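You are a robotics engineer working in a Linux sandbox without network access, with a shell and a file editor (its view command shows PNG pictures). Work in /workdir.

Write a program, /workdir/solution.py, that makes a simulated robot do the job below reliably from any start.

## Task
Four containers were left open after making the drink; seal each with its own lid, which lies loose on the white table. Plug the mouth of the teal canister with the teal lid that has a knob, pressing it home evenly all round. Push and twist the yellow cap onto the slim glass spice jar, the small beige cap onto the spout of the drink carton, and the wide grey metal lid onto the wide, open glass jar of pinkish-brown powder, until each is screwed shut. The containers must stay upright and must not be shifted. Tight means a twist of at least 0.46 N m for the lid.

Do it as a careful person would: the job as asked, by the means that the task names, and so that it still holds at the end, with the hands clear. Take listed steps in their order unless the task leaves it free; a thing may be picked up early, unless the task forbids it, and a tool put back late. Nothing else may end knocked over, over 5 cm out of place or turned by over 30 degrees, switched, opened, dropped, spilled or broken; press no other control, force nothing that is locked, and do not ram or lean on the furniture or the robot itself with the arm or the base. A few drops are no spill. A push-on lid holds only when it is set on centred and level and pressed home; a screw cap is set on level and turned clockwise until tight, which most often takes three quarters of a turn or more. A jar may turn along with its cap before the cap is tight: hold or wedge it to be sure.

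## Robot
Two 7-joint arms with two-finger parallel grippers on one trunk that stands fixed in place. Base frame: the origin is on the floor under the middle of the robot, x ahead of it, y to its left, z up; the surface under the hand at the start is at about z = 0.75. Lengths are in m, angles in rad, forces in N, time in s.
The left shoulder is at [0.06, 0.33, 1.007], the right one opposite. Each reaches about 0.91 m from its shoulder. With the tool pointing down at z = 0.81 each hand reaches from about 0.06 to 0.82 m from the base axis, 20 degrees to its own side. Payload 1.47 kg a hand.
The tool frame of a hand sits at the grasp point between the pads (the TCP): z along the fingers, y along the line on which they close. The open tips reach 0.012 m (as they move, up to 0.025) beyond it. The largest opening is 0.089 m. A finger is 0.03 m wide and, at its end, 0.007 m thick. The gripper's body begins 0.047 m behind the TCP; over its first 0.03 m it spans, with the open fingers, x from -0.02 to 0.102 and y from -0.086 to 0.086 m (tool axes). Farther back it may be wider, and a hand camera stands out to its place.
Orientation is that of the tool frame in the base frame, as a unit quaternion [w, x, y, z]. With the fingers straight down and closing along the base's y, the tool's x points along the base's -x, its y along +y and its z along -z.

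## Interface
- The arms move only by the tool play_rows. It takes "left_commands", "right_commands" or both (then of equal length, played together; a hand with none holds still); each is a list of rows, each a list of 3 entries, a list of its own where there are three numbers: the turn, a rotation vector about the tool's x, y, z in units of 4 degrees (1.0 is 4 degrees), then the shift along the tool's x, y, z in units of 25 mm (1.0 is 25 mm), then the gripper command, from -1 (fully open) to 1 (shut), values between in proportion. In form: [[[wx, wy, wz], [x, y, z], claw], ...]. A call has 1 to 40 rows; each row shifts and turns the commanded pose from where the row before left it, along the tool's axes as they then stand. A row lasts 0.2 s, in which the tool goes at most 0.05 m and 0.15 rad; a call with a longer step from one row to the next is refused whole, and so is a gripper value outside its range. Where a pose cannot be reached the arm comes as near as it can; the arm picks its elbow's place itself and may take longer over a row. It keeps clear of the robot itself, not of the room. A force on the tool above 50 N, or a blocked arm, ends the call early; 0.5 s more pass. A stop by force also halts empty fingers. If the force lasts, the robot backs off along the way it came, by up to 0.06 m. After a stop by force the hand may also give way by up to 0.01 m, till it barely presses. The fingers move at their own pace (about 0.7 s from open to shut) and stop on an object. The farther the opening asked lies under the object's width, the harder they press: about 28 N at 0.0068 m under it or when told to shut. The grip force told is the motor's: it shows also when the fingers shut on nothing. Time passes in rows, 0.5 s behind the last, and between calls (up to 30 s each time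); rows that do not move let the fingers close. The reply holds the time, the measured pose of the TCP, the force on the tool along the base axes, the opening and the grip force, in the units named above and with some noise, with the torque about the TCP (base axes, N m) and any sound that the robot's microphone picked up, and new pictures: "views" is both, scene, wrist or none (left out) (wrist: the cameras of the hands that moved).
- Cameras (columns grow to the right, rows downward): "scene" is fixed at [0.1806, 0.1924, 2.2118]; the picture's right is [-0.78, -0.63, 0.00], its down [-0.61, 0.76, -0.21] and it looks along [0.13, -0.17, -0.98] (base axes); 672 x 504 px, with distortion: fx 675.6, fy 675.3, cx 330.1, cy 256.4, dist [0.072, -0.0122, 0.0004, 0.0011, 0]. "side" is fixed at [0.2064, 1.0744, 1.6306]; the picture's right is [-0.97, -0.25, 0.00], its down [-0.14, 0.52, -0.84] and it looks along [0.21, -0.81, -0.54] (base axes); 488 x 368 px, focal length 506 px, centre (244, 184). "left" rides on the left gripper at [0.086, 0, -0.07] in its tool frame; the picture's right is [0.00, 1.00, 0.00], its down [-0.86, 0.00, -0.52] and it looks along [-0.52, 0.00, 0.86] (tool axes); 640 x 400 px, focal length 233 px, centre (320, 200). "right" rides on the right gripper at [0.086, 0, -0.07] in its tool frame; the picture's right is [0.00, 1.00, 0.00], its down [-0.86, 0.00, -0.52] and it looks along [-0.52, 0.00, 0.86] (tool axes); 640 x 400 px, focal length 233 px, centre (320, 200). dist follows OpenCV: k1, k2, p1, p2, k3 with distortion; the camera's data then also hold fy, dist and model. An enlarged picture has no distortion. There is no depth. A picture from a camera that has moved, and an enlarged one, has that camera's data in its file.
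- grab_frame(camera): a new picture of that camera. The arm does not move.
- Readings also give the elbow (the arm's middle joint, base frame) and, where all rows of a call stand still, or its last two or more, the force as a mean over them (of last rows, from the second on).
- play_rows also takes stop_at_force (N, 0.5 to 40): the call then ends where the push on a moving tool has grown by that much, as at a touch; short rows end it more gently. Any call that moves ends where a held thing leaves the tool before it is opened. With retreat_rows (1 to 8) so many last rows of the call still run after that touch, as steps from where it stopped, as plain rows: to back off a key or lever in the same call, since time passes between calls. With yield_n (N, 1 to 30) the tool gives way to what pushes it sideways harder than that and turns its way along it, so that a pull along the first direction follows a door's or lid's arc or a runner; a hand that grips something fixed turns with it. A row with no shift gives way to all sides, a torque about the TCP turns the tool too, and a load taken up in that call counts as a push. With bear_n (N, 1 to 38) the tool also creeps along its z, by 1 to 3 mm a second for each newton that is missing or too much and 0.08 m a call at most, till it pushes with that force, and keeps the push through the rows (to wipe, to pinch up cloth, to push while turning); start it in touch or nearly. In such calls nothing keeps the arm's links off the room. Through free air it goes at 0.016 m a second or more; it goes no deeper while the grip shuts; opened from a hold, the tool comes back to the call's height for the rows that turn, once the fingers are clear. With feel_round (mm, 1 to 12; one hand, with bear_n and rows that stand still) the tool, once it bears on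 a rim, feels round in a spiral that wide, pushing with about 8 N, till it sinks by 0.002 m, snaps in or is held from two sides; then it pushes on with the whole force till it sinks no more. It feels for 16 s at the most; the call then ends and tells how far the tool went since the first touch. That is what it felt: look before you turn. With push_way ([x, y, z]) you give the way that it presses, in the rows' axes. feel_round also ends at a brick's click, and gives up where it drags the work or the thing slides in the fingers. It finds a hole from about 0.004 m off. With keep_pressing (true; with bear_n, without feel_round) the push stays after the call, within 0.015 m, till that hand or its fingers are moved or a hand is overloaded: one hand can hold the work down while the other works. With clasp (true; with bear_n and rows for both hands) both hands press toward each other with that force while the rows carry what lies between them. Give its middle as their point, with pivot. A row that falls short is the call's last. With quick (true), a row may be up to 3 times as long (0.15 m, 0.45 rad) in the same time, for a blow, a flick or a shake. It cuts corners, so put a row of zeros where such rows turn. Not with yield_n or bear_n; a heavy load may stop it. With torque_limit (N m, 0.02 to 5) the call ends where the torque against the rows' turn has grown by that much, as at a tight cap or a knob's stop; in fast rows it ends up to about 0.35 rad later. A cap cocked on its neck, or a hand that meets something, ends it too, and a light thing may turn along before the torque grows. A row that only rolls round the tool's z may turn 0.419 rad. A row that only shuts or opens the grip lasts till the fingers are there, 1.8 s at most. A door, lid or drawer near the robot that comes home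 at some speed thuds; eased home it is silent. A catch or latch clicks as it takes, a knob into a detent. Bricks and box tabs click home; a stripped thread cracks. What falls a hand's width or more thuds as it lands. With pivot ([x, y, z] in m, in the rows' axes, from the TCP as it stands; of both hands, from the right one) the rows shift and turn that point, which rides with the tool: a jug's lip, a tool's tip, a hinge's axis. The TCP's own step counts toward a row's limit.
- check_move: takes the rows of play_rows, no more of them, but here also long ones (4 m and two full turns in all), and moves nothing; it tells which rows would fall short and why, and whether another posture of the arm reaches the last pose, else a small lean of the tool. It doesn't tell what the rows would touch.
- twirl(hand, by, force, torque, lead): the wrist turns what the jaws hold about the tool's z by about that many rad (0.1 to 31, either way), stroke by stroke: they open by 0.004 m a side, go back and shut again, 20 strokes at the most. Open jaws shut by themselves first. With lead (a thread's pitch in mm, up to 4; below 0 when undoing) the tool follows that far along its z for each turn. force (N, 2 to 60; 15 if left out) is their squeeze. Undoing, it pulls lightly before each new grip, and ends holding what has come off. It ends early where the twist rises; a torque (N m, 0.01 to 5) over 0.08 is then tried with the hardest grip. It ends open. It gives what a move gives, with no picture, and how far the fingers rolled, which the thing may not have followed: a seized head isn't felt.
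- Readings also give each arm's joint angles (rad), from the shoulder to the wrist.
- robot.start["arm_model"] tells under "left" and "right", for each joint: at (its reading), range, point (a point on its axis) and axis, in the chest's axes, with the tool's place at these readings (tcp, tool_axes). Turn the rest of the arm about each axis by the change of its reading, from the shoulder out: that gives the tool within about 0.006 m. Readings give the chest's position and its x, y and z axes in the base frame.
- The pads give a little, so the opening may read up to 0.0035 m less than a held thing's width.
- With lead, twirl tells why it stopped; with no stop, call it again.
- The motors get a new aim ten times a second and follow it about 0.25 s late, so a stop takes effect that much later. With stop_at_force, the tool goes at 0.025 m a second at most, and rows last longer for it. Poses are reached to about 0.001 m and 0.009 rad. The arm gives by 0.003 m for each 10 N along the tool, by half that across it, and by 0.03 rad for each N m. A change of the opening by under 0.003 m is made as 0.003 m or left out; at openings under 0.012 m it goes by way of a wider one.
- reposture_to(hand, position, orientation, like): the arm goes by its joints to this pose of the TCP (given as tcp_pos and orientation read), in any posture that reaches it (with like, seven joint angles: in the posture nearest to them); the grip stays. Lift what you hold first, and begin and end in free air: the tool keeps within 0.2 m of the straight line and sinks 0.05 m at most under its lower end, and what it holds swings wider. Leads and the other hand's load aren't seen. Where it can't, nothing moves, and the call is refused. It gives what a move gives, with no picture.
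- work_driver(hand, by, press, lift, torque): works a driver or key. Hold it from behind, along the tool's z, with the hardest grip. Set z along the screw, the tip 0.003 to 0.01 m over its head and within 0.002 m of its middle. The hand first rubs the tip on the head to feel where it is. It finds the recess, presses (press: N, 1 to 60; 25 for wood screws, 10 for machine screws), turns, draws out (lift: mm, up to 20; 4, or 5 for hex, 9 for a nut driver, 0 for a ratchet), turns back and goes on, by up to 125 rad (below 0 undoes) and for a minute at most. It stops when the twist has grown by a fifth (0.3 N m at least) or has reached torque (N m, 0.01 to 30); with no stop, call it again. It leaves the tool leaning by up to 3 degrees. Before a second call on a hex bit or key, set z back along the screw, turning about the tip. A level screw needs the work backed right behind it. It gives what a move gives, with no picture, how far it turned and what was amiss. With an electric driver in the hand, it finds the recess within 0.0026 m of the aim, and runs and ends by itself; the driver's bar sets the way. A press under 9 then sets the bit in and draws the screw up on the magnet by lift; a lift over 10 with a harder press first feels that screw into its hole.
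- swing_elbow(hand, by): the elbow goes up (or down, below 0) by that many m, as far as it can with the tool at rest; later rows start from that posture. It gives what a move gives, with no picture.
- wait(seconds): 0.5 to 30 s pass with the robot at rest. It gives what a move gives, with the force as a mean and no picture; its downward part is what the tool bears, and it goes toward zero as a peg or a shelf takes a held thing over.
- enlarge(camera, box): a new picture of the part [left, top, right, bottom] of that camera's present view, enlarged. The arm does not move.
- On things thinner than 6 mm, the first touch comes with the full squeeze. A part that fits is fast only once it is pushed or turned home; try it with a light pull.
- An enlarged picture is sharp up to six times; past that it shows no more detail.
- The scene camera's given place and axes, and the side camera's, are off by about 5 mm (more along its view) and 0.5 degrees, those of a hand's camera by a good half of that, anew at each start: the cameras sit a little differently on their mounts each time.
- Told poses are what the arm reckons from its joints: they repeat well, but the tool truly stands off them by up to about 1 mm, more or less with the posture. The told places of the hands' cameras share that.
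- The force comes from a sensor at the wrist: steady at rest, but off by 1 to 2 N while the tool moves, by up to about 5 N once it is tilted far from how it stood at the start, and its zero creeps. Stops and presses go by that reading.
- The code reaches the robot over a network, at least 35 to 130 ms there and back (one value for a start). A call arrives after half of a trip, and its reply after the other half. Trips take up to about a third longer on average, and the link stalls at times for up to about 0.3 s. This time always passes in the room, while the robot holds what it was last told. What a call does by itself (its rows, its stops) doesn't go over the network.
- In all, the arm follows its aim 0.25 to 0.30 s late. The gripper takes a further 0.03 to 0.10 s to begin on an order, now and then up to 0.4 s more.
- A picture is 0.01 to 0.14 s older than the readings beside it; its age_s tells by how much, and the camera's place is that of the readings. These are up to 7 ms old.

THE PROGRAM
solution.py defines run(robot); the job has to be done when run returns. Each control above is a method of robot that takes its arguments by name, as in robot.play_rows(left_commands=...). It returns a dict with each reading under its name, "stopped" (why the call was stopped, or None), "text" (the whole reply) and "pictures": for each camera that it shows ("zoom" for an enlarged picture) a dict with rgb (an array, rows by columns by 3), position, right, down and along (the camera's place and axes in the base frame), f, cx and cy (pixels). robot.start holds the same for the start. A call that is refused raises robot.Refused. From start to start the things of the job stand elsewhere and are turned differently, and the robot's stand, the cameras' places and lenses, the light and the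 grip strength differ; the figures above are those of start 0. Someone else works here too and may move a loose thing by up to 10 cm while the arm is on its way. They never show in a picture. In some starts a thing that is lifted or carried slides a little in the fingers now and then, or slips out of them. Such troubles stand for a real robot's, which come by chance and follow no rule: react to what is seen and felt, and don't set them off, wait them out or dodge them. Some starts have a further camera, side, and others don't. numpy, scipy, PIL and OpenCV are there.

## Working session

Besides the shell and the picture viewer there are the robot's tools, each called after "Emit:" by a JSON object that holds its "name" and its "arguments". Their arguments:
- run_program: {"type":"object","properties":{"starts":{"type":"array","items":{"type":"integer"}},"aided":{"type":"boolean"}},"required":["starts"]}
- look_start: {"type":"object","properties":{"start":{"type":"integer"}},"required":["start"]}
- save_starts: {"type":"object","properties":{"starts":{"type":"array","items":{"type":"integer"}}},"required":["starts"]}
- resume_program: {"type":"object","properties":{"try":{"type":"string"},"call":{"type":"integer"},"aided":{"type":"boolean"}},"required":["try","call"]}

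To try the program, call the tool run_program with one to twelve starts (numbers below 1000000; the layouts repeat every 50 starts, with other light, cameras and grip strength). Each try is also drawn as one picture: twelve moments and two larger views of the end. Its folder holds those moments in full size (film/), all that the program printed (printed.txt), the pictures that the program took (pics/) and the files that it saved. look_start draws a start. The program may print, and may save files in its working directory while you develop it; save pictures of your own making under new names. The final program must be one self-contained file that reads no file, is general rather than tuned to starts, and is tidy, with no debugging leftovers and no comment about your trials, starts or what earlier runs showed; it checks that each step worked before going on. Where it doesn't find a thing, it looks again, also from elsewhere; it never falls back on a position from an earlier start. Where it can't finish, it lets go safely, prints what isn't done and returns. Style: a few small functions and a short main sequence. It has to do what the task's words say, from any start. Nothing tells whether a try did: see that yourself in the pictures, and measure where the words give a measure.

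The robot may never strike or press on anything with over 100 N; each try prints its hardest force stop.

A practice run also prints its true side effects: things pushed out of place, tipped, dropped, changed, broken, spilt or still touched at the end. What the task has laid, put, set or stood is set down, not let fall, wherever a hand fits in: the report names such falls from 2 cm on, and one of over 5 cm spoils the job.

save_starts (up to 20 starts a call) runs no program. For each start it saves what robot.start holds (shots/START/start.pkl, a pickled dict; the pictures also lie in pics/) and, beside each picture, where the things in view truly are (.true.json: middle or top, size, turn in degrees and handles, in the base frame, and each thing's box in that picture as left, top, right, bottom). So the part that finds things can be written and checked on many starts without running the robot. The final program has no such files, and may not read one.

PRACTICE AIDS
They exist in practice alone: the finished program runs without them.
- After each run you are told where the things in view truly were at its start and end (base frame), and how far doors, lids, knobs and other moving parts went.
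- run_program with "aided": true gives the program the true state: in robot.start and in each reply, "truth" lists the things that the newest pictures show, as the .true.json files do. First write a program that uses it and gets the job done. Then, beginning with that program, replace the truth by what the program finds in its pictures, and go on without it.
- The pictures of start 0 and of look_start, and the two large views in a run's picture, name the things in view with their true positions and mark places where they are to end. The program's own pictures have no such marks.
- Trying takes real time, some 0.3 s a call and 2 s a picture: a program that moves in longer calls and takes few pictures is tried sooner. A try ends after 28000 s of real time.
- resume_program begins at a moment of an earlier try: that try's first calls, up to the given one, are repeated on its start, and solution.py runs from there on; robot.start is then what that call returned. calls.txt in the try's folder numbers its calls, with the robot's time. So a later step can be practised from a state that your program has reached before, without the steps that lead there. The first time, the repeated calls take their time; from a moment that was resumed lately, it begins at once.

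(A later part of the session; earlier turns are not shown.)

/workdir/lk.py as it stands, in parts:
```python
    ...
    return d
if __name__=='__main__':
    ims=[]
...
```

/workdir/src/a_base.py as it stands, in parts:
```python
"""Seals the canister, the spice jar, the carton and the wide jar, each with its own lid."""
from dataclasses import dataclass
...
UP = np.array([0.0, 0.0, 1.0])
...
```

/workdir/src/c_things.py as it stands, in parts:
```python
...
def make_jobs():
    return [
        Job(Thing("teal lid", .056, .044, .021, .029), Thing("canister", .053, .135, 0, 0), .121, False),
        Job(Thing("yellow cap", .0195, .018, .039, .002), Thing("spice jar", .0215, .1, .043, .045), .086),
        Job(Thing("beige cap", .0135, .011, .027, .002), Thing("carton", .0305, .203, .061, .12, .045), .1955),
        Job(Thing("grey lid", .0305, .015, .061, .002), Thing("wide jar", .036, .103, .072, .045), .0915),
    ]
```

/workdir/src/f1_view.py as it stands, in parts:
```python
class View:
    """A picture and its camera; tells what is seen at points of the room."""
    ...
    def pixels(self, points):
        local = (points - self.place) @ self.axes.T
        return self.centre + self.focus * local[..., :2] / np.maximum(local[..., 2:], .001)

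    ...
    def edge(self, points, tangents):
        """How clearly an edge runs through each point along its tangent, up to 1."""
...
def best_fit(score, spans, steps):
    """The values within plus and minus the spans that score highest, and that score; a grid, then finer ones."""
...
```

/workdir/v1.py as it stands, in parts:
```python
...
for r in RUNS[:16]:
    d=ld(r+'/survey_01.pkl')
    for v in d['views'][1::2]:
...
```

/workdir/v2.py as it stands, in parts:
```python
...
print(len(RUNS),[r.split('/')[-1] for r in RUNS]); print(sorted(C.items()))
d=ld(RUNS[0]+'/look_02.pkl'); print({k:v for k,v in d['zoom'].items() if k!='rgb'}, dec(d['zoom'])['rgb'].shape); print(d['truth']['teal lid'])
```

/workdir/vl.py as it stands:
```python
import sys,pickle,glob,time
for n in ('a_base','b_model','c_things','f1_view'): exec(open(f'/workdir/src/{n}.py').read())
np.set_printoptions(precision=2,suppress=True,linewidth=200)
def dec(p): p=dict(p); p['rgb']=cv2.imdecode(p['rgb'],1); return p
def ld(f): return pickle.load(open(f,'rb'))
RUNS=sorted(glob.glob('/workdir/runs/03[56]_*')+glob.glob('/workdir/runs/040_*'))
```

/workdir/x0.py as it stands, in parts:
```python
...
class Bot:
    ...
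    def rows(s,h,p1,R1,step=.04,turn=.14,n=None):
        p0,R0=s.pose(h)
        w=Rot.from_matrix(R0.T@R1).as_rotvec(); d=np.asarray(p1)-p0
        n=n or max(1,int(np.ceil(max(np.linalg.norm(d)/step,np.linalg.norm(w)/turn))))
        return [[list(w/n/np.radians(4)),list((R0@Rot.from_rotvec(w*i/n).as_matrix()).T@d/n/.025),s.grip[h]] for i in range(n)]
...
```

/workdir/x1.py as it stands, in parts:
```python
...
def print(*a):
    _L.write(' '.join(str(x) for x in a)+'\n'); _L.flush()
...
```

View /workdir/v/a.png

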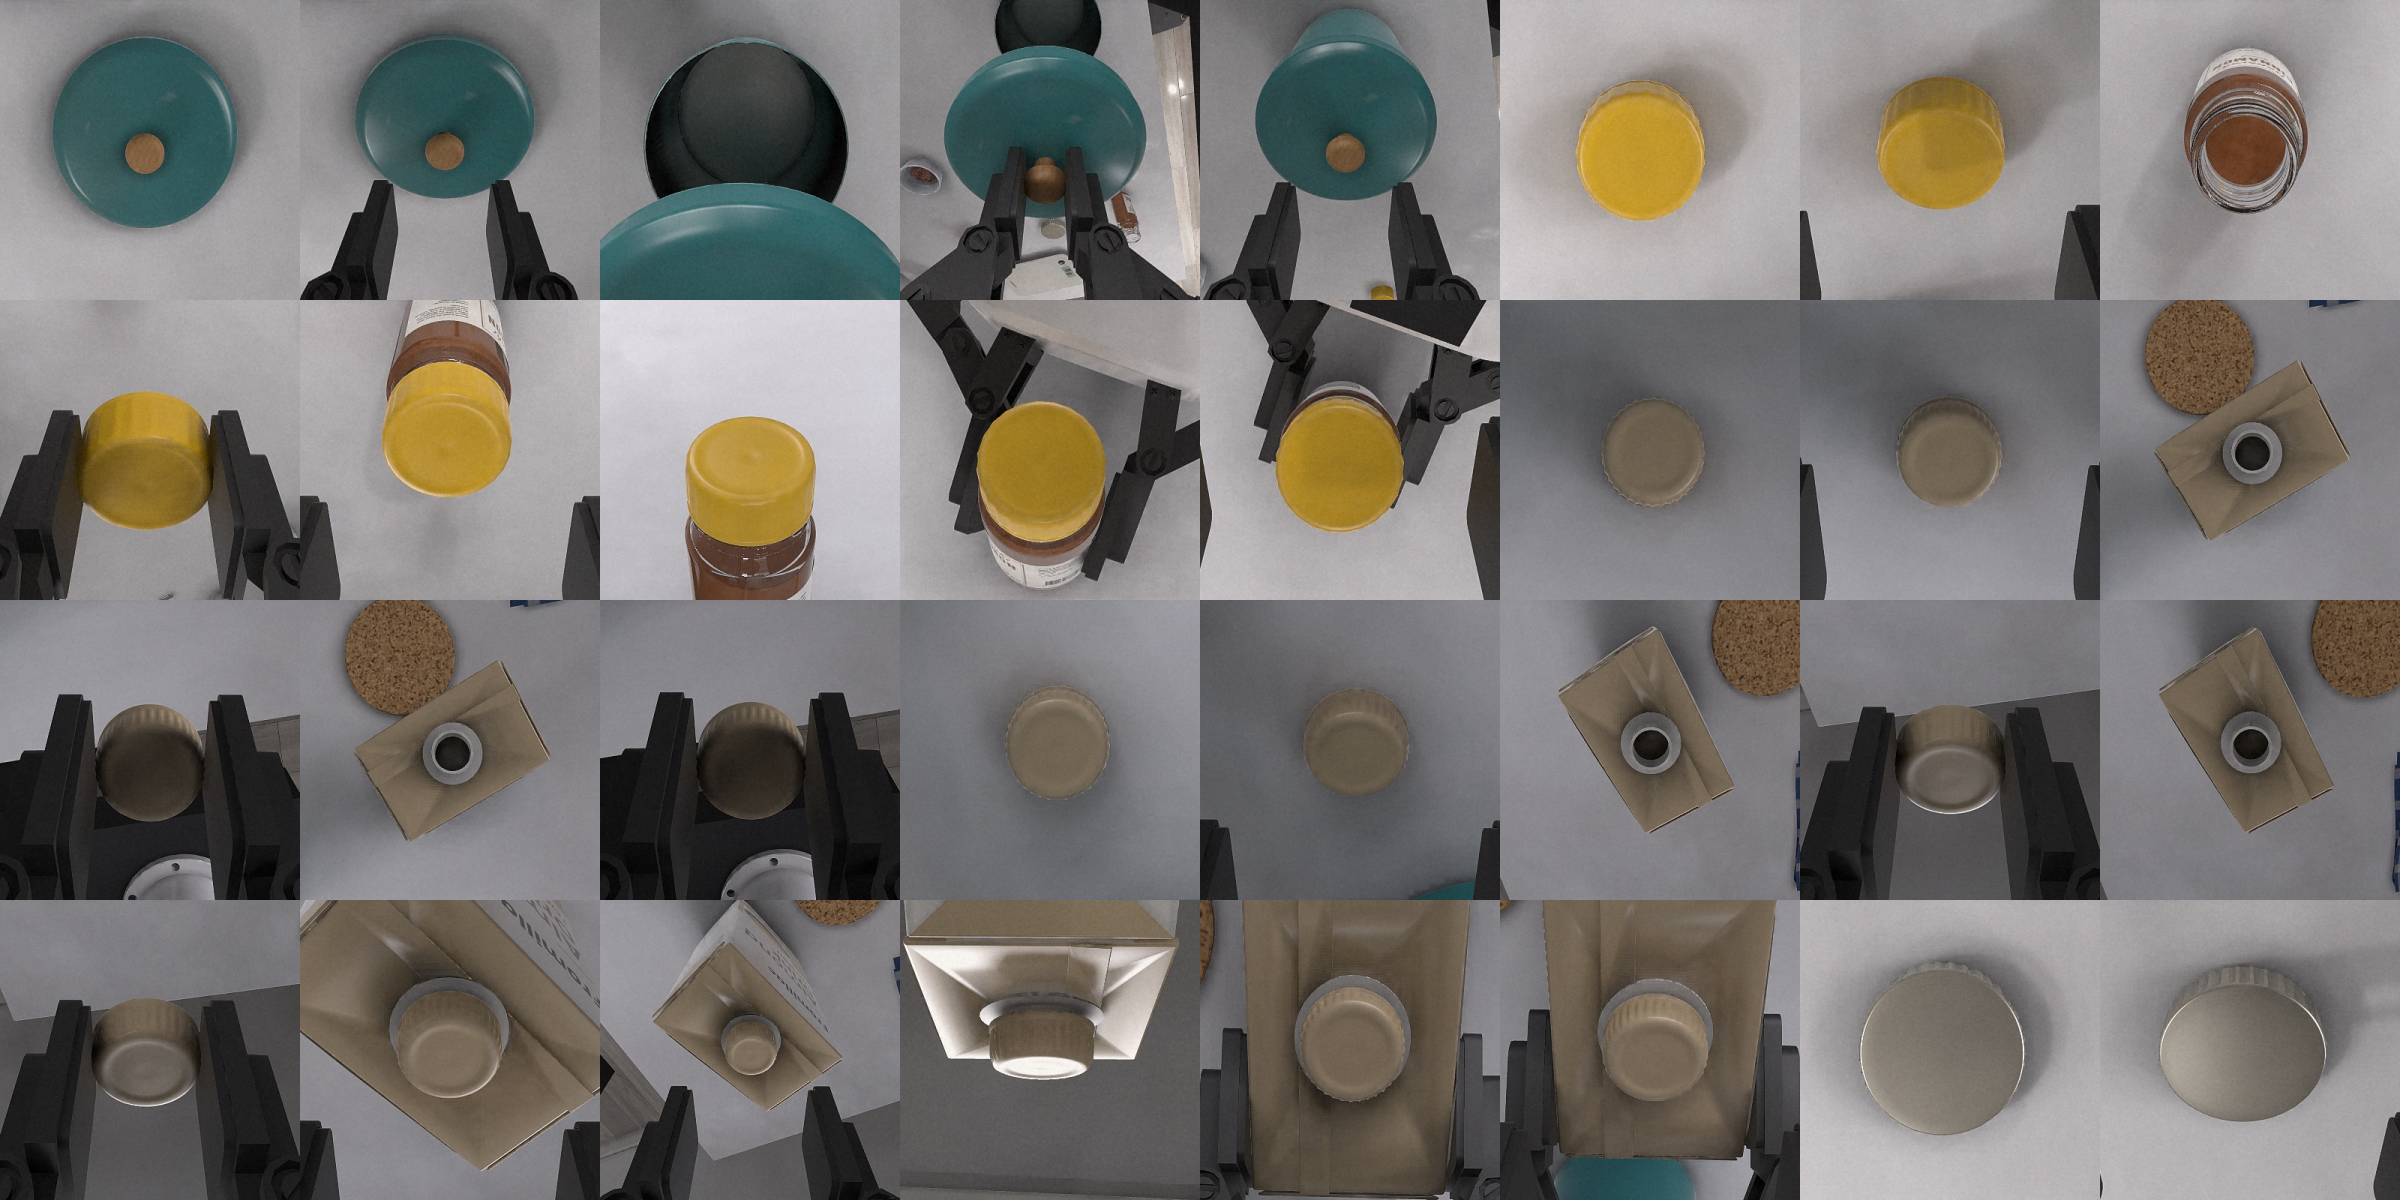

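```bash
cd /workdir; cat > v3.py <<'E'
from vl import *
def outline(w,tip=.012,xt=.015,xb=-.015,yi=0,yo=.007):
    P,T=[],[]
    for s in (-1,1):
        for k,(a,b) in enumerate((([xt,.0015,tip],[xt,.0055,tip]),([.011,yi,tip],[-.011,yi,tip]),([xb,yi,tip-.005],[xb,yi,-.015]),([xt,yo,tip-.003],[xt,yo,-.002]))):
            a,b=((np.array(p)+[0,w/2,0])*[1,s,1] for p in (a,b)); P.append(np.linspace(a,b,10)); T.append(np.tile((b-a)/np.linalg.norm(b-a),(10,1)))
    return np.vstack(P),np.vstack(T)
CAL={}
for r in RUNS:
    d=ld(r+'/survey_01.pkl')
    for v in d['views'][1::2]:
        P,T=outline(v['width']); p,A=v['pose']; P=p+P@A.T; T=T@A.T; vs=[View(dec(t)) for t in v['tiles'][2:4]]
        def sc(o): return sum(x.edge(P-(o@A.T)[:,None],T).mean(1) for x in vs)
        o,s=best_fit(sc,[.009]*3,[.0006]*3); CAL[r,v['arm']]=o; print(r[-7:],v['arm'][0],o*1000,round(s,2),end=' | ')
pickle.dump(CAL,open('cal.pkl','wb')); O=np.array(list(CAL.values()))*1000; print('\n',O.mean(0),O.std(0))
E
time python v3.py
```

```text
start15 l [-1.95  0.04 -3.38] 0.81 | start15 r [-5.29  4.46  2.62] 0.8 | start32 l [1.69 3.26 0.71] 0.81 | start32 r [-0.41 -0.3   1.95] 0.78 | _start7 l [-0.75  1.57  0.97] 0.82 | _start7 r [-1.16 -2.32  3.15] 0.83 | _start9 l [-2.55  2.06  6.34] 0.84 | _start9 r [ 1.35  2.92 -2.47] 0.83 | _start0 l [0.45 0.53 2.44] 0.76 | _start0 r [-0.75 -1.69  2.36] 0.71 | start10 l [-0.26 -1.72  0.82] 0.78 | start10 r [ 1.91 -2.21  2.7 ] 0.77 | start12 l [-2.1  -0.45  7.95] 0.78 | start12 r [1.72 1.01 1.95] 0.79 | start13 l [-0.9  -2.21  5.66] 0.8 | start13 r [-0.64 -0.86  2.92] 0.81 | start22 l [0.41 3.19 4.42] 0.8 | start22 r [0.56 1.57 0.94] 0.75 | start24 l [-3.94  0.38 10.54] 0.74 | start24 r [-1.76 -1.99  1.05] 0.8 | start26 l [ 4.76  0.94 -1.27] 0.75 | start26 r [-1.95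  1.54  0.6 ] 0.81 | start29 l [-5.81 -1.12  1.8 ] 0.82 | start29 r [ 2.55 -1.24 -4.24] 0.83 | start30 l [0.6  3.11 4.72] 0.8 | start30 r [-1.12  0.6   7.42] 0.68 | _start4 l [-7.65  2.17  9.22] 0.74 | _start4 r [-2.06  2.62  1.39] 0.82 | start59 l [-2.7   0.82  4.24] 0.82 | start59 r [-0.6  -0.71  3.86] 0.8 | start65 l [0.04 0.26 3.52] 0.81 | start65 r [-1.16 -0.41  5.81] 0.8 | start12 l [-1.27 -0.71  8.21] 0.76 | start12 r [0.82 0.67 2.47] 0.79 | start24 l [-3.94  0.38 10.54] 0.74 | start24 r [-2.1  -1.91  1.65] 0.81 | start29 l [-5.7  -1.46  2.02] 0.81 | start29 r [ 2.44 -1.54 -3.38] 0.83 | start30 l [0.11 3.22 4.88] 0.82 | start30 r [-1.69 -0.07  7.95] 0.69 | start59 l [-1.76  1.24  4.46] 0.83 | start59 r [-0.15 -0.71  3.67] 0.8 | start65 l [-0.04  0.23  3.41] 0.8 | start65 r [-1.54 -0.04  5.47] 0.8 | 
 [-1.01  0.34  3.23] [2.34 1.73 3.41]
real	0m29.914s
user	0m30.035s
sys	0m1.496s
```

```bash
cd /workdir; cat >> vl.py <<'E'
TH={t.name:t for j in make_jobs() for t in (j.lid,j.container)}
def looks(what=None,name=None):
    for r in RUNS:
        for f in sorted(glob.glob(r+'/look_*.pkl')):
            d=IDX.get(f) or IDX.setdefault(f,ld(f))
            if what in (None,d['what']) and name in (None,d['name']):
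                t=d['truth'].get(d['name'])
                if t is None: continue
                d['run'],d['file']=r,f; d['true']=np.r_[t['centre'][:2],d['guess'][2]]; d['tilt']=t['tilt']; d['tz']=t['foot_top_z'][0]; d['tyaw']=np.radians(t['yaw']); yield d
IDX={}
E
cat > v4.py <<'E'
from vl import *
CAL=ld('cal.pkl'); M=np.mean(list(CAL.values()),0); rows=[]
for name,R,H in (('teal lid',(.002,.062),(-.005,.05)),('canister',(.04,.06),(.12,.145)),('yellow cap',(.012,.025),(-.005,.024)),('spice jar',(.008,.026),(.06,.108)),('beige cap',(.008,.019),(-.006,.016)),('carton',(.004,.02),(.185,.21)),('grey lid',(.024,.036),(-.005,.02)),('wide jar',(.02,.042),(.07,.11))):
    rr,hh=np.meshgrid(np.arange(*R,.00025),np.arange(*H,.00025)[::-1]); acc=np.zeros((2,)+rr.shape); n=0
    for d in looks('loc',name):
        if d['tilt']>1 or abs(d['tz']-d['true'][2])>.0015 or n>=30: continue
        v=View(dec(d['zoom']),d['pose'][1]@(CAL[d['run'],d['arm']]-M)); to=v.place-d['true']; a0=np.arctan2(to[1],to[0]); n+=1
        for k in (0,1):
            a=a0+k*np.pi+np.linspace(-1.3,1.3,14); u=np.c_[np.cos(a),np.sin(a),0*a]
            acc[k]+=v.edge(d['true']+rr[...,None,None]*u+hh[...,None,None]*UP,np.cross(UP,u)).mean(-1)
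    acc/=n; print(name,n,end=': ')
    from scipy.ndimage import maximum_filter
    for k in (0,1):
        i=np.argwhere((acc[k]==maximum_filter(acc[k],5))&(acc[k]>.15)); i=sorted(i,key=lambda j:-acc[k][tuple(j)])[:6]
        print(['near','far'][k],[(round(rr[tuple(j)]*1000,1),round(hh[tuple(j)]*1000,1),round(acc[k][tuple(j)],2)) for j in i].__repr__().replace('np.float64',''),end=' ')
    print()
    im=np.hstack([acc[0],np.ones((len(rr),2)),acc[1]]); s=min(480/im.shape[1],400/im.shape[0]); im=cv2.resize(np.clip(im*400,0,255).astype(np.uint8),None,fx=s,fy=s); c=np.zeros((405,485),np.uint8); c[:im.shape[0],:im.shape[1]]=im; rows.append(c)
cv2.imwrite('v/a.png',cv2.applyColorMap(np.vstack([np.hstack(rows[:4]),np.hstack(rows[4:])]),cv2.COLORMAP_INFERNO))
E
time python v4.py
```

```text
teal lid 30: near [((11.0), (38.8), (0.47)), ((10.8), (37.8), (0.47)), ((55.0), (15.3), (0.45)), ((57.3), (32.5), (0.22)), ((54.3), (41.3), (0.22)), ((48.8), (23.5), (0.16))] far [((10.0), (42.8), (0.52)), ((54.0), (18.0), (0.4)), ((44.5), (29.3), (0.21))] 
canister 16: near [((53.5), (123.5), (0.36)), ((53.3), (127.2), (0.35)), ((53.5), (120.8), (0.35)), ((52.8), (130.0), (0.35)), ((52.0), (135.8), (0.34)), ((52.0), (134.8), (0.34))] far [((53.3), (132.5), (0.3)), ((56.0), (122.2), (0.26)), ((56.3), (121.2), (0.26)), ((56.5), (120.0), (0.26)), ((49.5), (144.0), (0.22))] 
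yellow cap 30: near [((20.0), (1.0), (0.37)), ((19.8), (-0.2), (0.37)), ((18.8), (19.8), (0.33)), ((19.5), (-4.8), (0.32)), ((18.8), (16.8), (0.32)), ((18.5), (5.5), (0.21))] far [((18.3), (17.8), (0.41))] 
spice jar 19: near [((15.0), (95.0), (0.54)), ((15.8), (99.3), (0.53)), ((14.3), (94.0), (0.53)), ((16.0), (100.3), (0.53)), ((16.3), (101.3), (0.53)), ((15.5), (97.0), (0.53))] far [((13.0), (100.5), (0.49)), ((12.5), (83.5), (0.49)), ((13.3), (78.5), (0.49)), ((13.0), (79.8), (0.49)), ((12.0), (86.3), (0.48)), ((15.5), (91.3), (0.48))] 
beige cap 30: near [((10.5), (11.3), (0.25)), ((14.3), (0.8), (0.22)), ((14.3), (-2.7), (0.21)), ((14.3), (-4.0), (0.21)), ((13.0), (-3.5), (0.21)), ((12.3), (-5.5), (0.21))] far [((12.0), (11.3), (0.25)), ((13.3), (7.8), (0.23)), ((10.8), (14.0), (0.23)), ((14.5), (3.8), (0.23)), ((13.0), (4.8), (0.19)), ((15.8), (0.3), (0.18))] 
carton 20: near [((9.3), (194.8), (0.53)), ((9.5), (197.5), (0.53)), ((9.0), (193.5), (0.53)), ((10.0), (205.0), (0.49)), ((16.3), (185.0), (0.42)), ((16.3), (192.8), (0.41))] far [((8.5), (202.5), (0.55)), ((8.5), (204.3), (0.55)), ((9.0), (198.2), (0.54)), ((9.3), (197.2), (0.54)), ((10.0), (189.0), (0.51)), ((9.8), (189.8), (0.51))] 
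grey lid 30: near [((29.8), (17.5), (0.4)), ((30.8), (3.3), (0.28)), ((31.3), (4.8), (0.27)), ((30.8), (0.5), (0.27)), ((33.5), (-1.2), (0.2)), ((34.0), (-3.5), (0.2))] far [((29.8), (17.3), (0.41))] 
wide jar 25: near [((29.8), (87.8), (0.37)), ((36.3), (70.0), (0.36)), ((36.0), (74.3), (0.34)), ((28.0), (102.0), (0.32)), ((28.0), (103.8), (0.31)), ((28.8), (94.8), (0.31))] far [((26.8), (90.3), (0.45)), ((32.5), (83.5), (0.44)), ((26.0), (93.0), (0.43)), ((25.8), (93.8), (0.43)), ((31.8), (86.3), (0.42)), ((27.5), (87.0), (0.42))] 
real	0m18.768s
user	0m17.358s
sys	0m1.565s
```

View /workdir/v/a.png

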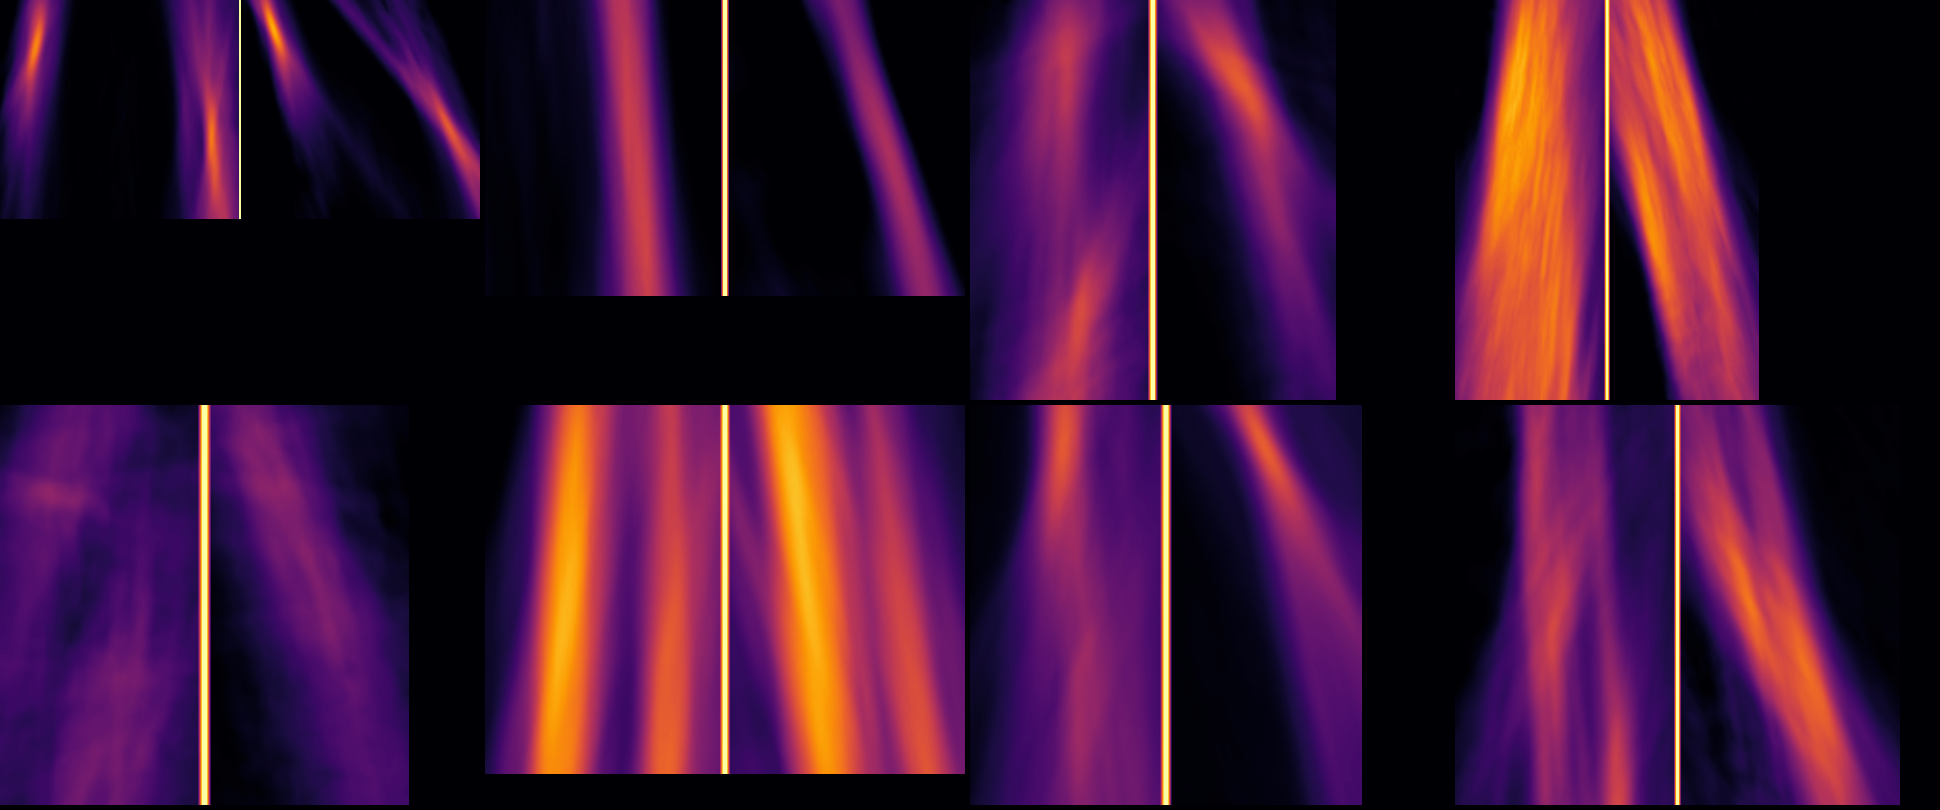

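```bash
cd /workdir; cat > v5.py <<'E'
from vl import *
from scipy.ndimage import maximum_filter
CAL=ld('cal.pkl'); rows=[]
def arcs(rims,toward,n=36):
    a0=np.arctan2(toward[1],toward[0]); P,T=[],[]
    for r,h,side in rims:
        a=np.linspace(-np.pi,np.pi,2*n,endpoint=False); a=a[np.cos(a)*side>=0]+a0; u=np.c_[np.cos(a),np.sin(a),0*a]; P.append(r*u+h*UP); T.append(np.cross(UP,u))
    return np.vstack(P),np.vstack(T)
RIMS={'teal lid':[(.055,.014,1),(.054,.016,-1),(.0105,.04,0)],'canister':[(.0525,.135,0)],'yellow cap':[(.0197,0,1),(.0185,.016,0)],'spice jar':[(.013,.1,0),(.016,.1,0)],'beige cap':[(.014,0,1),(.012,.01,-1)],'carton':[(.0088,.203,0),(.016,.195,0)],'grey lid':[(.0298,.015,0),(.0308,0,1)],'wide jar':[(.025,.103,0),(.028,.103,0)]}
if __name__=='__main__':
  for name,R,H in (('teal lid',(.002,.062),(-.005,.05)),('canister',(.04,.06),(.12,.145)),('yellow cap',(.012,.025),(-.005,.024)),('spice jar',(.008,.026),(.06,.108)),('beige cap',(.008,.019),(-.006,.016)),('carton',(.004,.02),(.185,.21)),('grey lid',(.024,.036),(-.005,.02)),('wide jar',(.02,.042),(.07,.11))):
    rr,hh=np.meshgrid(np.arange(*R,.0002),np.arange(*H,.00025)[::-1]); acc=np.zeros((2,)+rr.shape); n=0; E=[]
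    for d in looks('loc',name):
        if d['tilt']>1 or abs(d['tz']-d['true'][2])>.0015 or n>=40 or d['true'][2]>.751: continue
        v=View(dec(d['zoom']),d['pose'][1]@CAL[d['run'],d['arm']]); to=v.place-d['true']; a0=np.arctan2(to[1],to[0]); n+=1
        P,T=arcs(RIMS[name],to); o,s=best_fit(lambda o:v.edge(d['true']+P+np.c_[o,0*o[:,0]][:,None],T).mean(1),[.004]*2,[.0004]*2)
        c=d['true']+[*o,0]; y=d['pose'][1][:,1]; E.append([np.r_[o,0]@np.cross(y,UP),np.r_[o,0]@y,s/1000])
        for k in (0,1):
            a=a0+k*np.pi+np.linspace(-1.4,1.4,14); u=np.c_[np.cos(a),np.sin(a),0*a]
            acc[k]+=v.edge(c+rr[...,None,None]*u+hh[...,None,None]*UP,np.cross(UP,u)).mean(-1)
    acc/=n; E=np.array(E)*1000; print(name,n,E.mean(0),E.std(0),end=': ')
    for k in (0,1):
        i=np.argwhere((acc[k]==maximum_filter(acc[k],9))&(acc[k]>.15)); i=sorted(i,key=lambda j:-acc[k][tuple(j)])[:5]
        print(['near','far'][k],*['%.1f/%.1f:%.2f'%(rr[tuple(j)]*1000,hh[tuple(j)]*1000,acc[k][tuple(j)]) for j in i],end=' ')
    print()
    im=np.hstack([acc[0],np.ones((len(rr),2)),acc[1]]); s=min(380/im.shape[1],300/im.shape[0]); im=cv2.resize(np.clip(im*330,0,255).astype(np.uint8),None,fx=s,fy=s); c=np.zeros((305,385),np.uint8); c[:im.shape[0],:im.shape[1]]=im; rows.append(c)
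  cv2.imwrite('v/a.png',cv2.applyColorMap(np.vstack([np.hstack(rows[:4]),np.hstack(rows[4:])]),cv2.COLORMAP_INFERNO))
E
time python v5.py
```

```text
teal lid 32 [-0.23 -0.    0.53] [0.92 0.84 0.05]: near 10.8/37.5:0.63 54.6/12.0:0.48 57.2/-3.0:0.37 57.6/12.8:0.31 56.4/22.5:0.31 far 10.4/40.8:0.67 54.2/15.5:0.52 42.4/44.0:0.19 47.2/40.0:0.18 
canister 16 [1.26 0.14 0.44] [1.02 1.1  0.05]: near 52.6/128.2:0.50 far 51.6/136.8:0.39 56.2/120.0:0.33 
yellow cap 32 [0.01 0.17 0.5 ] [0.85 0.71 0.03]: near 19.6/-0.2:0.48 18.8/17.3:0.42 18.8/14.0:0.41 far 18.8/15.3:0.61 
spice jar 19 [-0.48 -0.08  0.51] [2.57 1.11 0.02]: near 16.0/106.3:0.55 16.0/99.5:0.55 15.8/104.3:0.54 15.8/93.3:0.52 14.2/102.8:0.51 far 13.0/100.0:0.55 16.0/100.3:0.53 15.2/103.8:0.49 15.2/93.3:0.45 20.0/78.3:0.42 
beige cap 34 [-0.54  0.2   0.34] [1.53 1.61 0.05]: near 13.8/-0.2:0.30 12.2/8.8:0.28 12.4/-6.0:0.26 far 12.0/9.8:0.39 
carton 20 [-0.14  0.48  0.69] [1.46 1.21 0.04]: near 9.0/203.5:0.82 15.6/193.2:0.70 17.6/193.2:0.25 far 9.2/204.3:0.72 9.0/192.0:0.70 16.0/193.2:0.65 17.6/196.0:0.22 4.6/191.2:0.16 
grey lid 40 [-0.17  0.14  0.42] [1.12 0.85 0.04]: near 29.8/15.0:0.46 31.2/-2.2:0.31 30.8/0.0:0.31 30.6/2.8:0.28 33.4/5.0:0.19 far 29.8/14.8:0.48 
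wide jar 25 [2.98 0.48 0.38] [2.99 0.98 0.12]: near 28.2/102.3:0.42 33.2/81.5:0.41 33.0/83.3:0.41 27.0/93.8:0.36 27.8/96.5:0.36 far 25.6/100.8:0.47 25.0/103.0:0.46 33.0/89.8:0.45 33.6/86.5:0.45 32.4/92.5:0.44 
real	0m25.076s
user	0m23.910s
sys	0m1.606s
```

View /workdir/v/a.png

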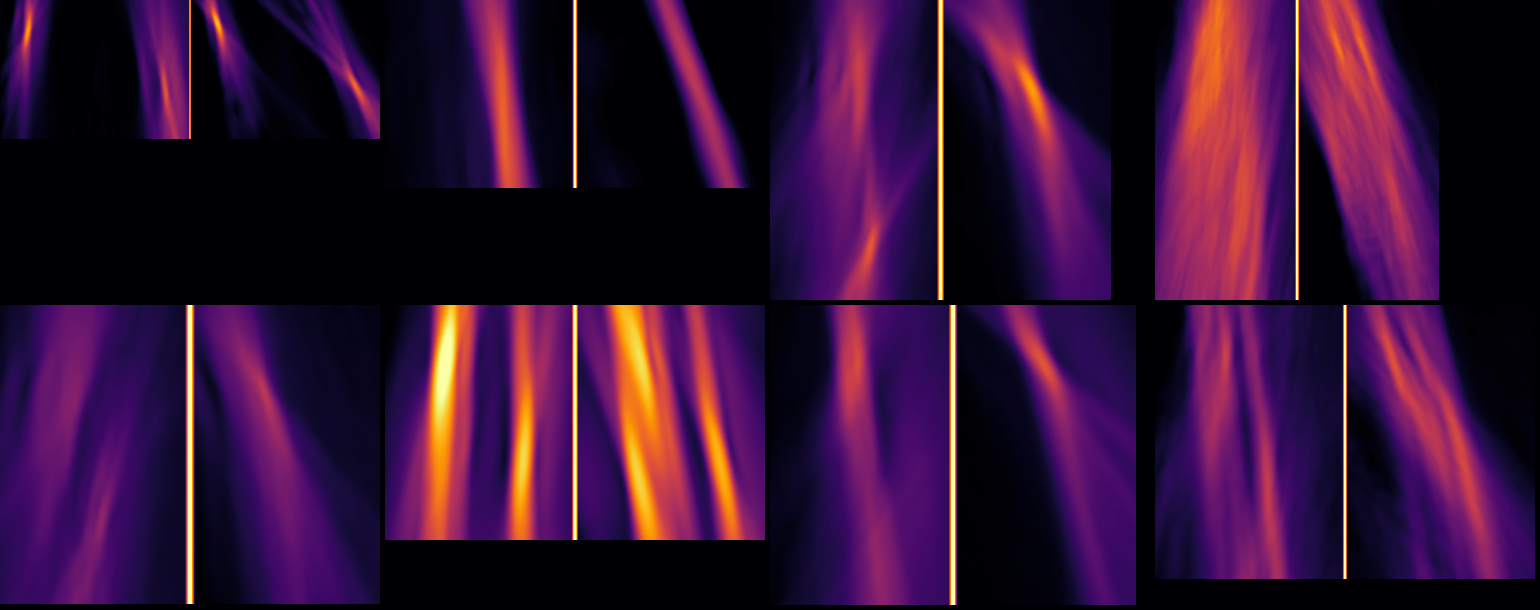

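```bash
cd /workdir; cat > v6.py <<'E'
from v5 import *
ims=[]
for name,R in (('spice jar',.027),('wide jar',.044)):
    for d in list(looks('loc',name))[:18:3]:
        v=View(dec(d['zoom']),d['pose'][1]@CAL[d['run'],d['arm']]); c=d['true']+UP*TH[name].height
        u=v.pixels(c); s=np.linalg.norm(v.pixels(c+R*v.axes[0])-u); im=dec(d['zoom'])['rgb'][...,::-1]
        k=170/s; im=cv2.warpAffine(im,np.array([[k,0,170-k*u[0]],[0,k,170-k*u[1]]]),(340,340),flags=cv2.INTER_CUBIC)
        cv2.drawMarker(im,(170,170),(0,255,0),0,8); ims.append(im)
cv2.imwrite('v/a.png',np.vstack([np.hstack(ims[:6]),np.hstack(ims[6:])]))
E
python v6.py
```

```text
(no output)
```

View /workdir/v/a.png

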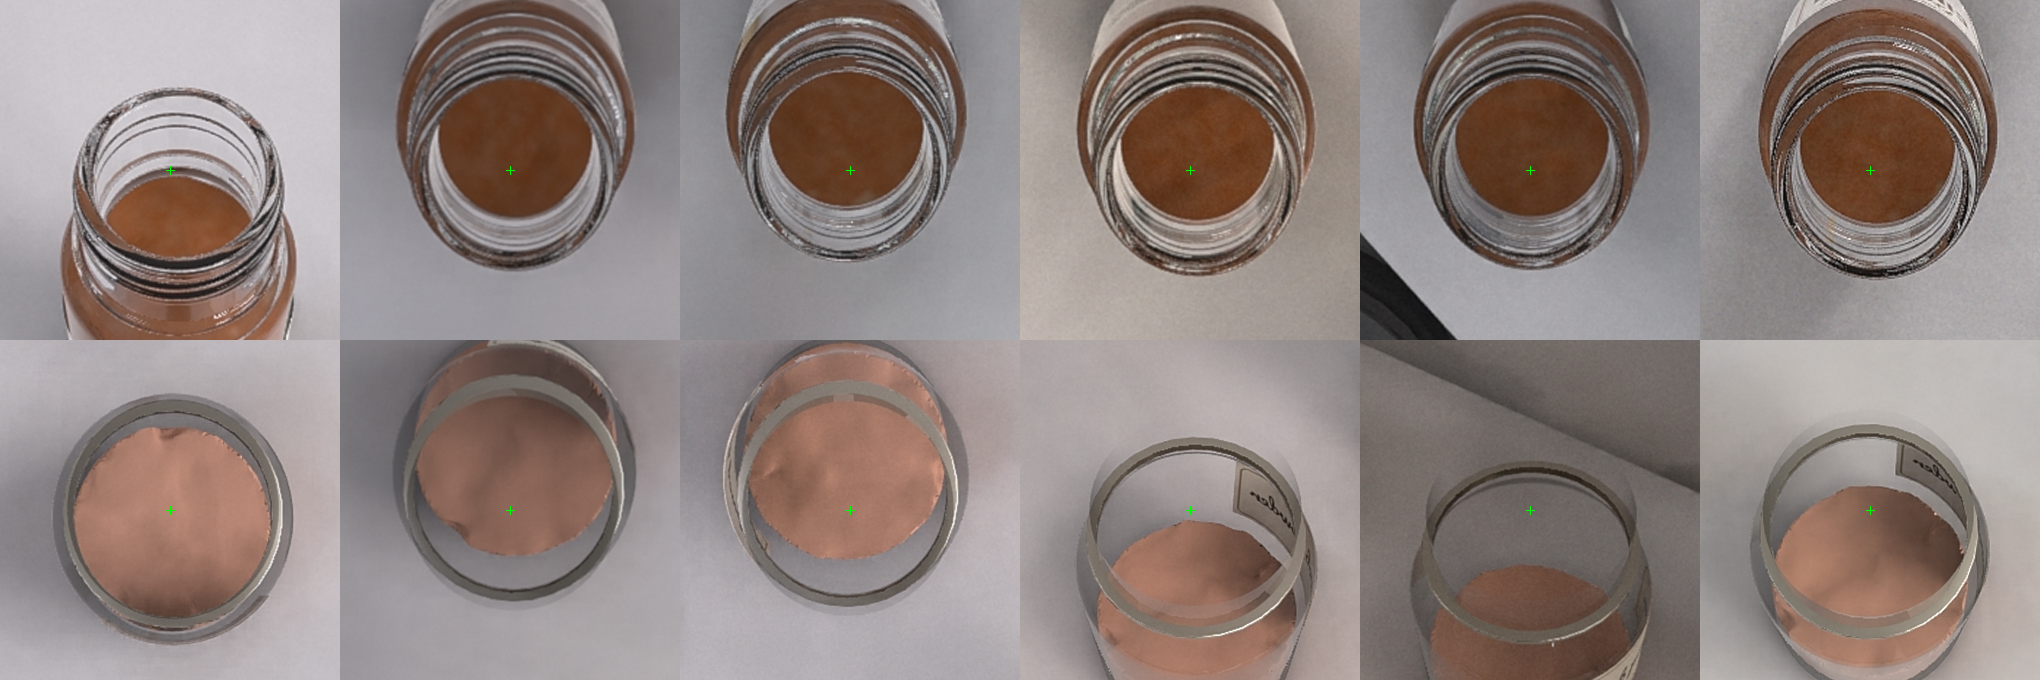

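```bash
cd /workdir; cat > v7.py <<'E'
from vl import *
from scipy.ndimage import maximum_filter
CAL=ld('cal.pkl')
def arcs(rims,toward,n=36):
    a0=np.arctan2(toward[1],toward[0]); P,T,W=[],[],[]
    for r,h,side,*w in rims:
        a=(np.arange(2*n)+.5)*np.pi/n; a=a[np.cos(a)*side>=0]+a0; u=np.c_[np.cos(a),np.sin(a),0*a]; P.append(r*u+h*UP); T.append(np.cross(UP,u)); W.append(0*a+(w[0] if w else 1))
    W=np.hstack(W); return np.vstack(P),np.vstack(T),W/W[W>0].sum()
def fit(v,c,rims,span=.006):
    P,T,W=arcs(rims,v.place-c); o,s=best_fit(lambda o:v.edge(c+P+np.c_[o,0*o[:,0]][:,None],T)@W,[span]*2,[.0005]*2); return c+[*o,0],s
def study(name,rims,R,H,on=False,show=True):
    rr,hh=np.meshgrid(np.arange(*R,.0002),np.arange(*H,.00025)[::-1]); acc=np.zeros((2,)+rr.shape); n=0; E=[]
    for d in looks('loc',name):
        if d['tilt']>1 or abs(d['tz']-d['true'][2])>.0015 or n>=40 or (d['true'][2]>.751)!=on: continue
        v=View(dec(d['zoom']),d['pose'][1]@CAL[d['run'],d['arm']]); to=v.place-d['true']; a0=np.arctan2(to[1],to[0]); n+=1
        c,s=fit(v,d['true'],rims); o=c-d['true']; y=d['pose'][1][:,1]; E.append([o@np.cross(UP,y),o@y,s/1000])
        for k in (0,1):
            a=a0+k*np.pi+np.linspace(-1.4,1.4,14); u=np.c_[np.cos(a),np.sin(a),0*a]
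            acc[k]+=v.edge(c+rr[...,None,None]*u+hh[...,None,None]*UP,np.cross(UP,u)).mean(-1)
    acc/=n; E=np.array(E)*1000; print(name,n,E.mean(0),E.std(0),'max',np.abs(E[:,:2]).max().round(1),end=': ')
    for k in (0,1):
        i=np.argwhere((acc[k]==maximum_filter(acc[k],9))&(acc[k]>.15)); i=sorted(i,key=lambda j:-acc[k][tuple(j)])[:6]
        print(['near','far'][k],*['%.1f/%.1f:%.2f'%(rr[tuple(j)]*1000,hh[tuple(j)]*1000,acc[k][tuple(j)]) for j in i],end=' ')
    print()
    im=np.hstack([acc[0],np.ones((len(rr),2)),acc[1]]); s=min(480/im.shape[1],400/im.shape[0]); im=cv2.resize(np.clip(im*330,0,255).astype(np.uint8),None,fx=s,fy=s); c=np.zeros((405,485),np.uint8); c[:im.shape[0],:im.shape[1]]=im; return cv2.applyColorMap(c,cv2.COLORMAP_INFERNO)
if __name__=='__main__':
    a=study('spice jar',[(.016,.0995,-1),(.0175,.1,-1,-1),(.0132,.1,1),(.0117,.1,1,-1)],(.008,.026),(.07,.106))
    b=study('wide jar',[(.027,.088,0),(.031,.086,0)],(.022,.04),(.075,.106))
    c=study('beige cap',[(.0138,0,1),(.012,.0098,-1),(.0153,0,1,-1),(.0137,.0098,-1,-1)],(.008,.02),(-.006,.016))
    d=study('beige cap',[(.0157,-.0022,1),(.0138,0,1),(.012,.0098,-1)],(.008,.02),(-.006,.016),True)
    cv2.imwrite('v/a.png',np.hstack([a,b,c,d]))
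E
python v7.py
```

```text
spice jar 19 [-0.08  0.06  0.43] [0.89 0.9  0.04] max 2.2: near 21.0/70.0:0.60 15.8/93.3:0.54 15.6/99.5:0.53 14.2/99.3:0.52 15.0/103.0:0.52 15.6/89.3:0.51 far 12.6/82.3:0.69 16.8/98.3:0.60 15.8/101.0:0.60 13.8/97.0:0.56 13.2/102.8:0.52 17.2/86.3:0.49 
wide jar 25 [-0.08  0.24  0.44] [2.39 0.83 0.03] max 5.5: near 30.6/85.5:0.46 27.4/100.3:0.39 27.8/88.0:0.37 27.8/93.8:0.34 35.4/75.0:0.32 28.6/75.0:0.31 far 27.4/85.2:0.56 34.4/76.5:0.52 30.6/86.5:0.52 26.8/88.5:0.52 32.6/75.0:0.40 27.8/101.3:0.35 
beige cap 34 [0.59 0.29 0.26] [1.55 1.6  0.06] max 3.9: near 13.8/0.3:0.32 12.2/8.8:0.29 12.4/-5.5:0.26 far 12.0/9.8:0.39 
beige cap 40 [ 0.54 -0.24  0.4 ] [2.73 1.64 0.1 ] max 7.9: near 15.8/-2.2:0.47 15.6/-4.2:0.46 13.6/-0.5:0.34 13.4/-3.0:0.29 11.8/12.8:0.29 11.6/9.5:0.29 far 12.0/10.0:0.43 11.2/12.5:0.37 13.4/6.8:0.34 15.8/-3.5:0.26 15.2/-0.2:0.22 8.2/10.8:0.17 
```

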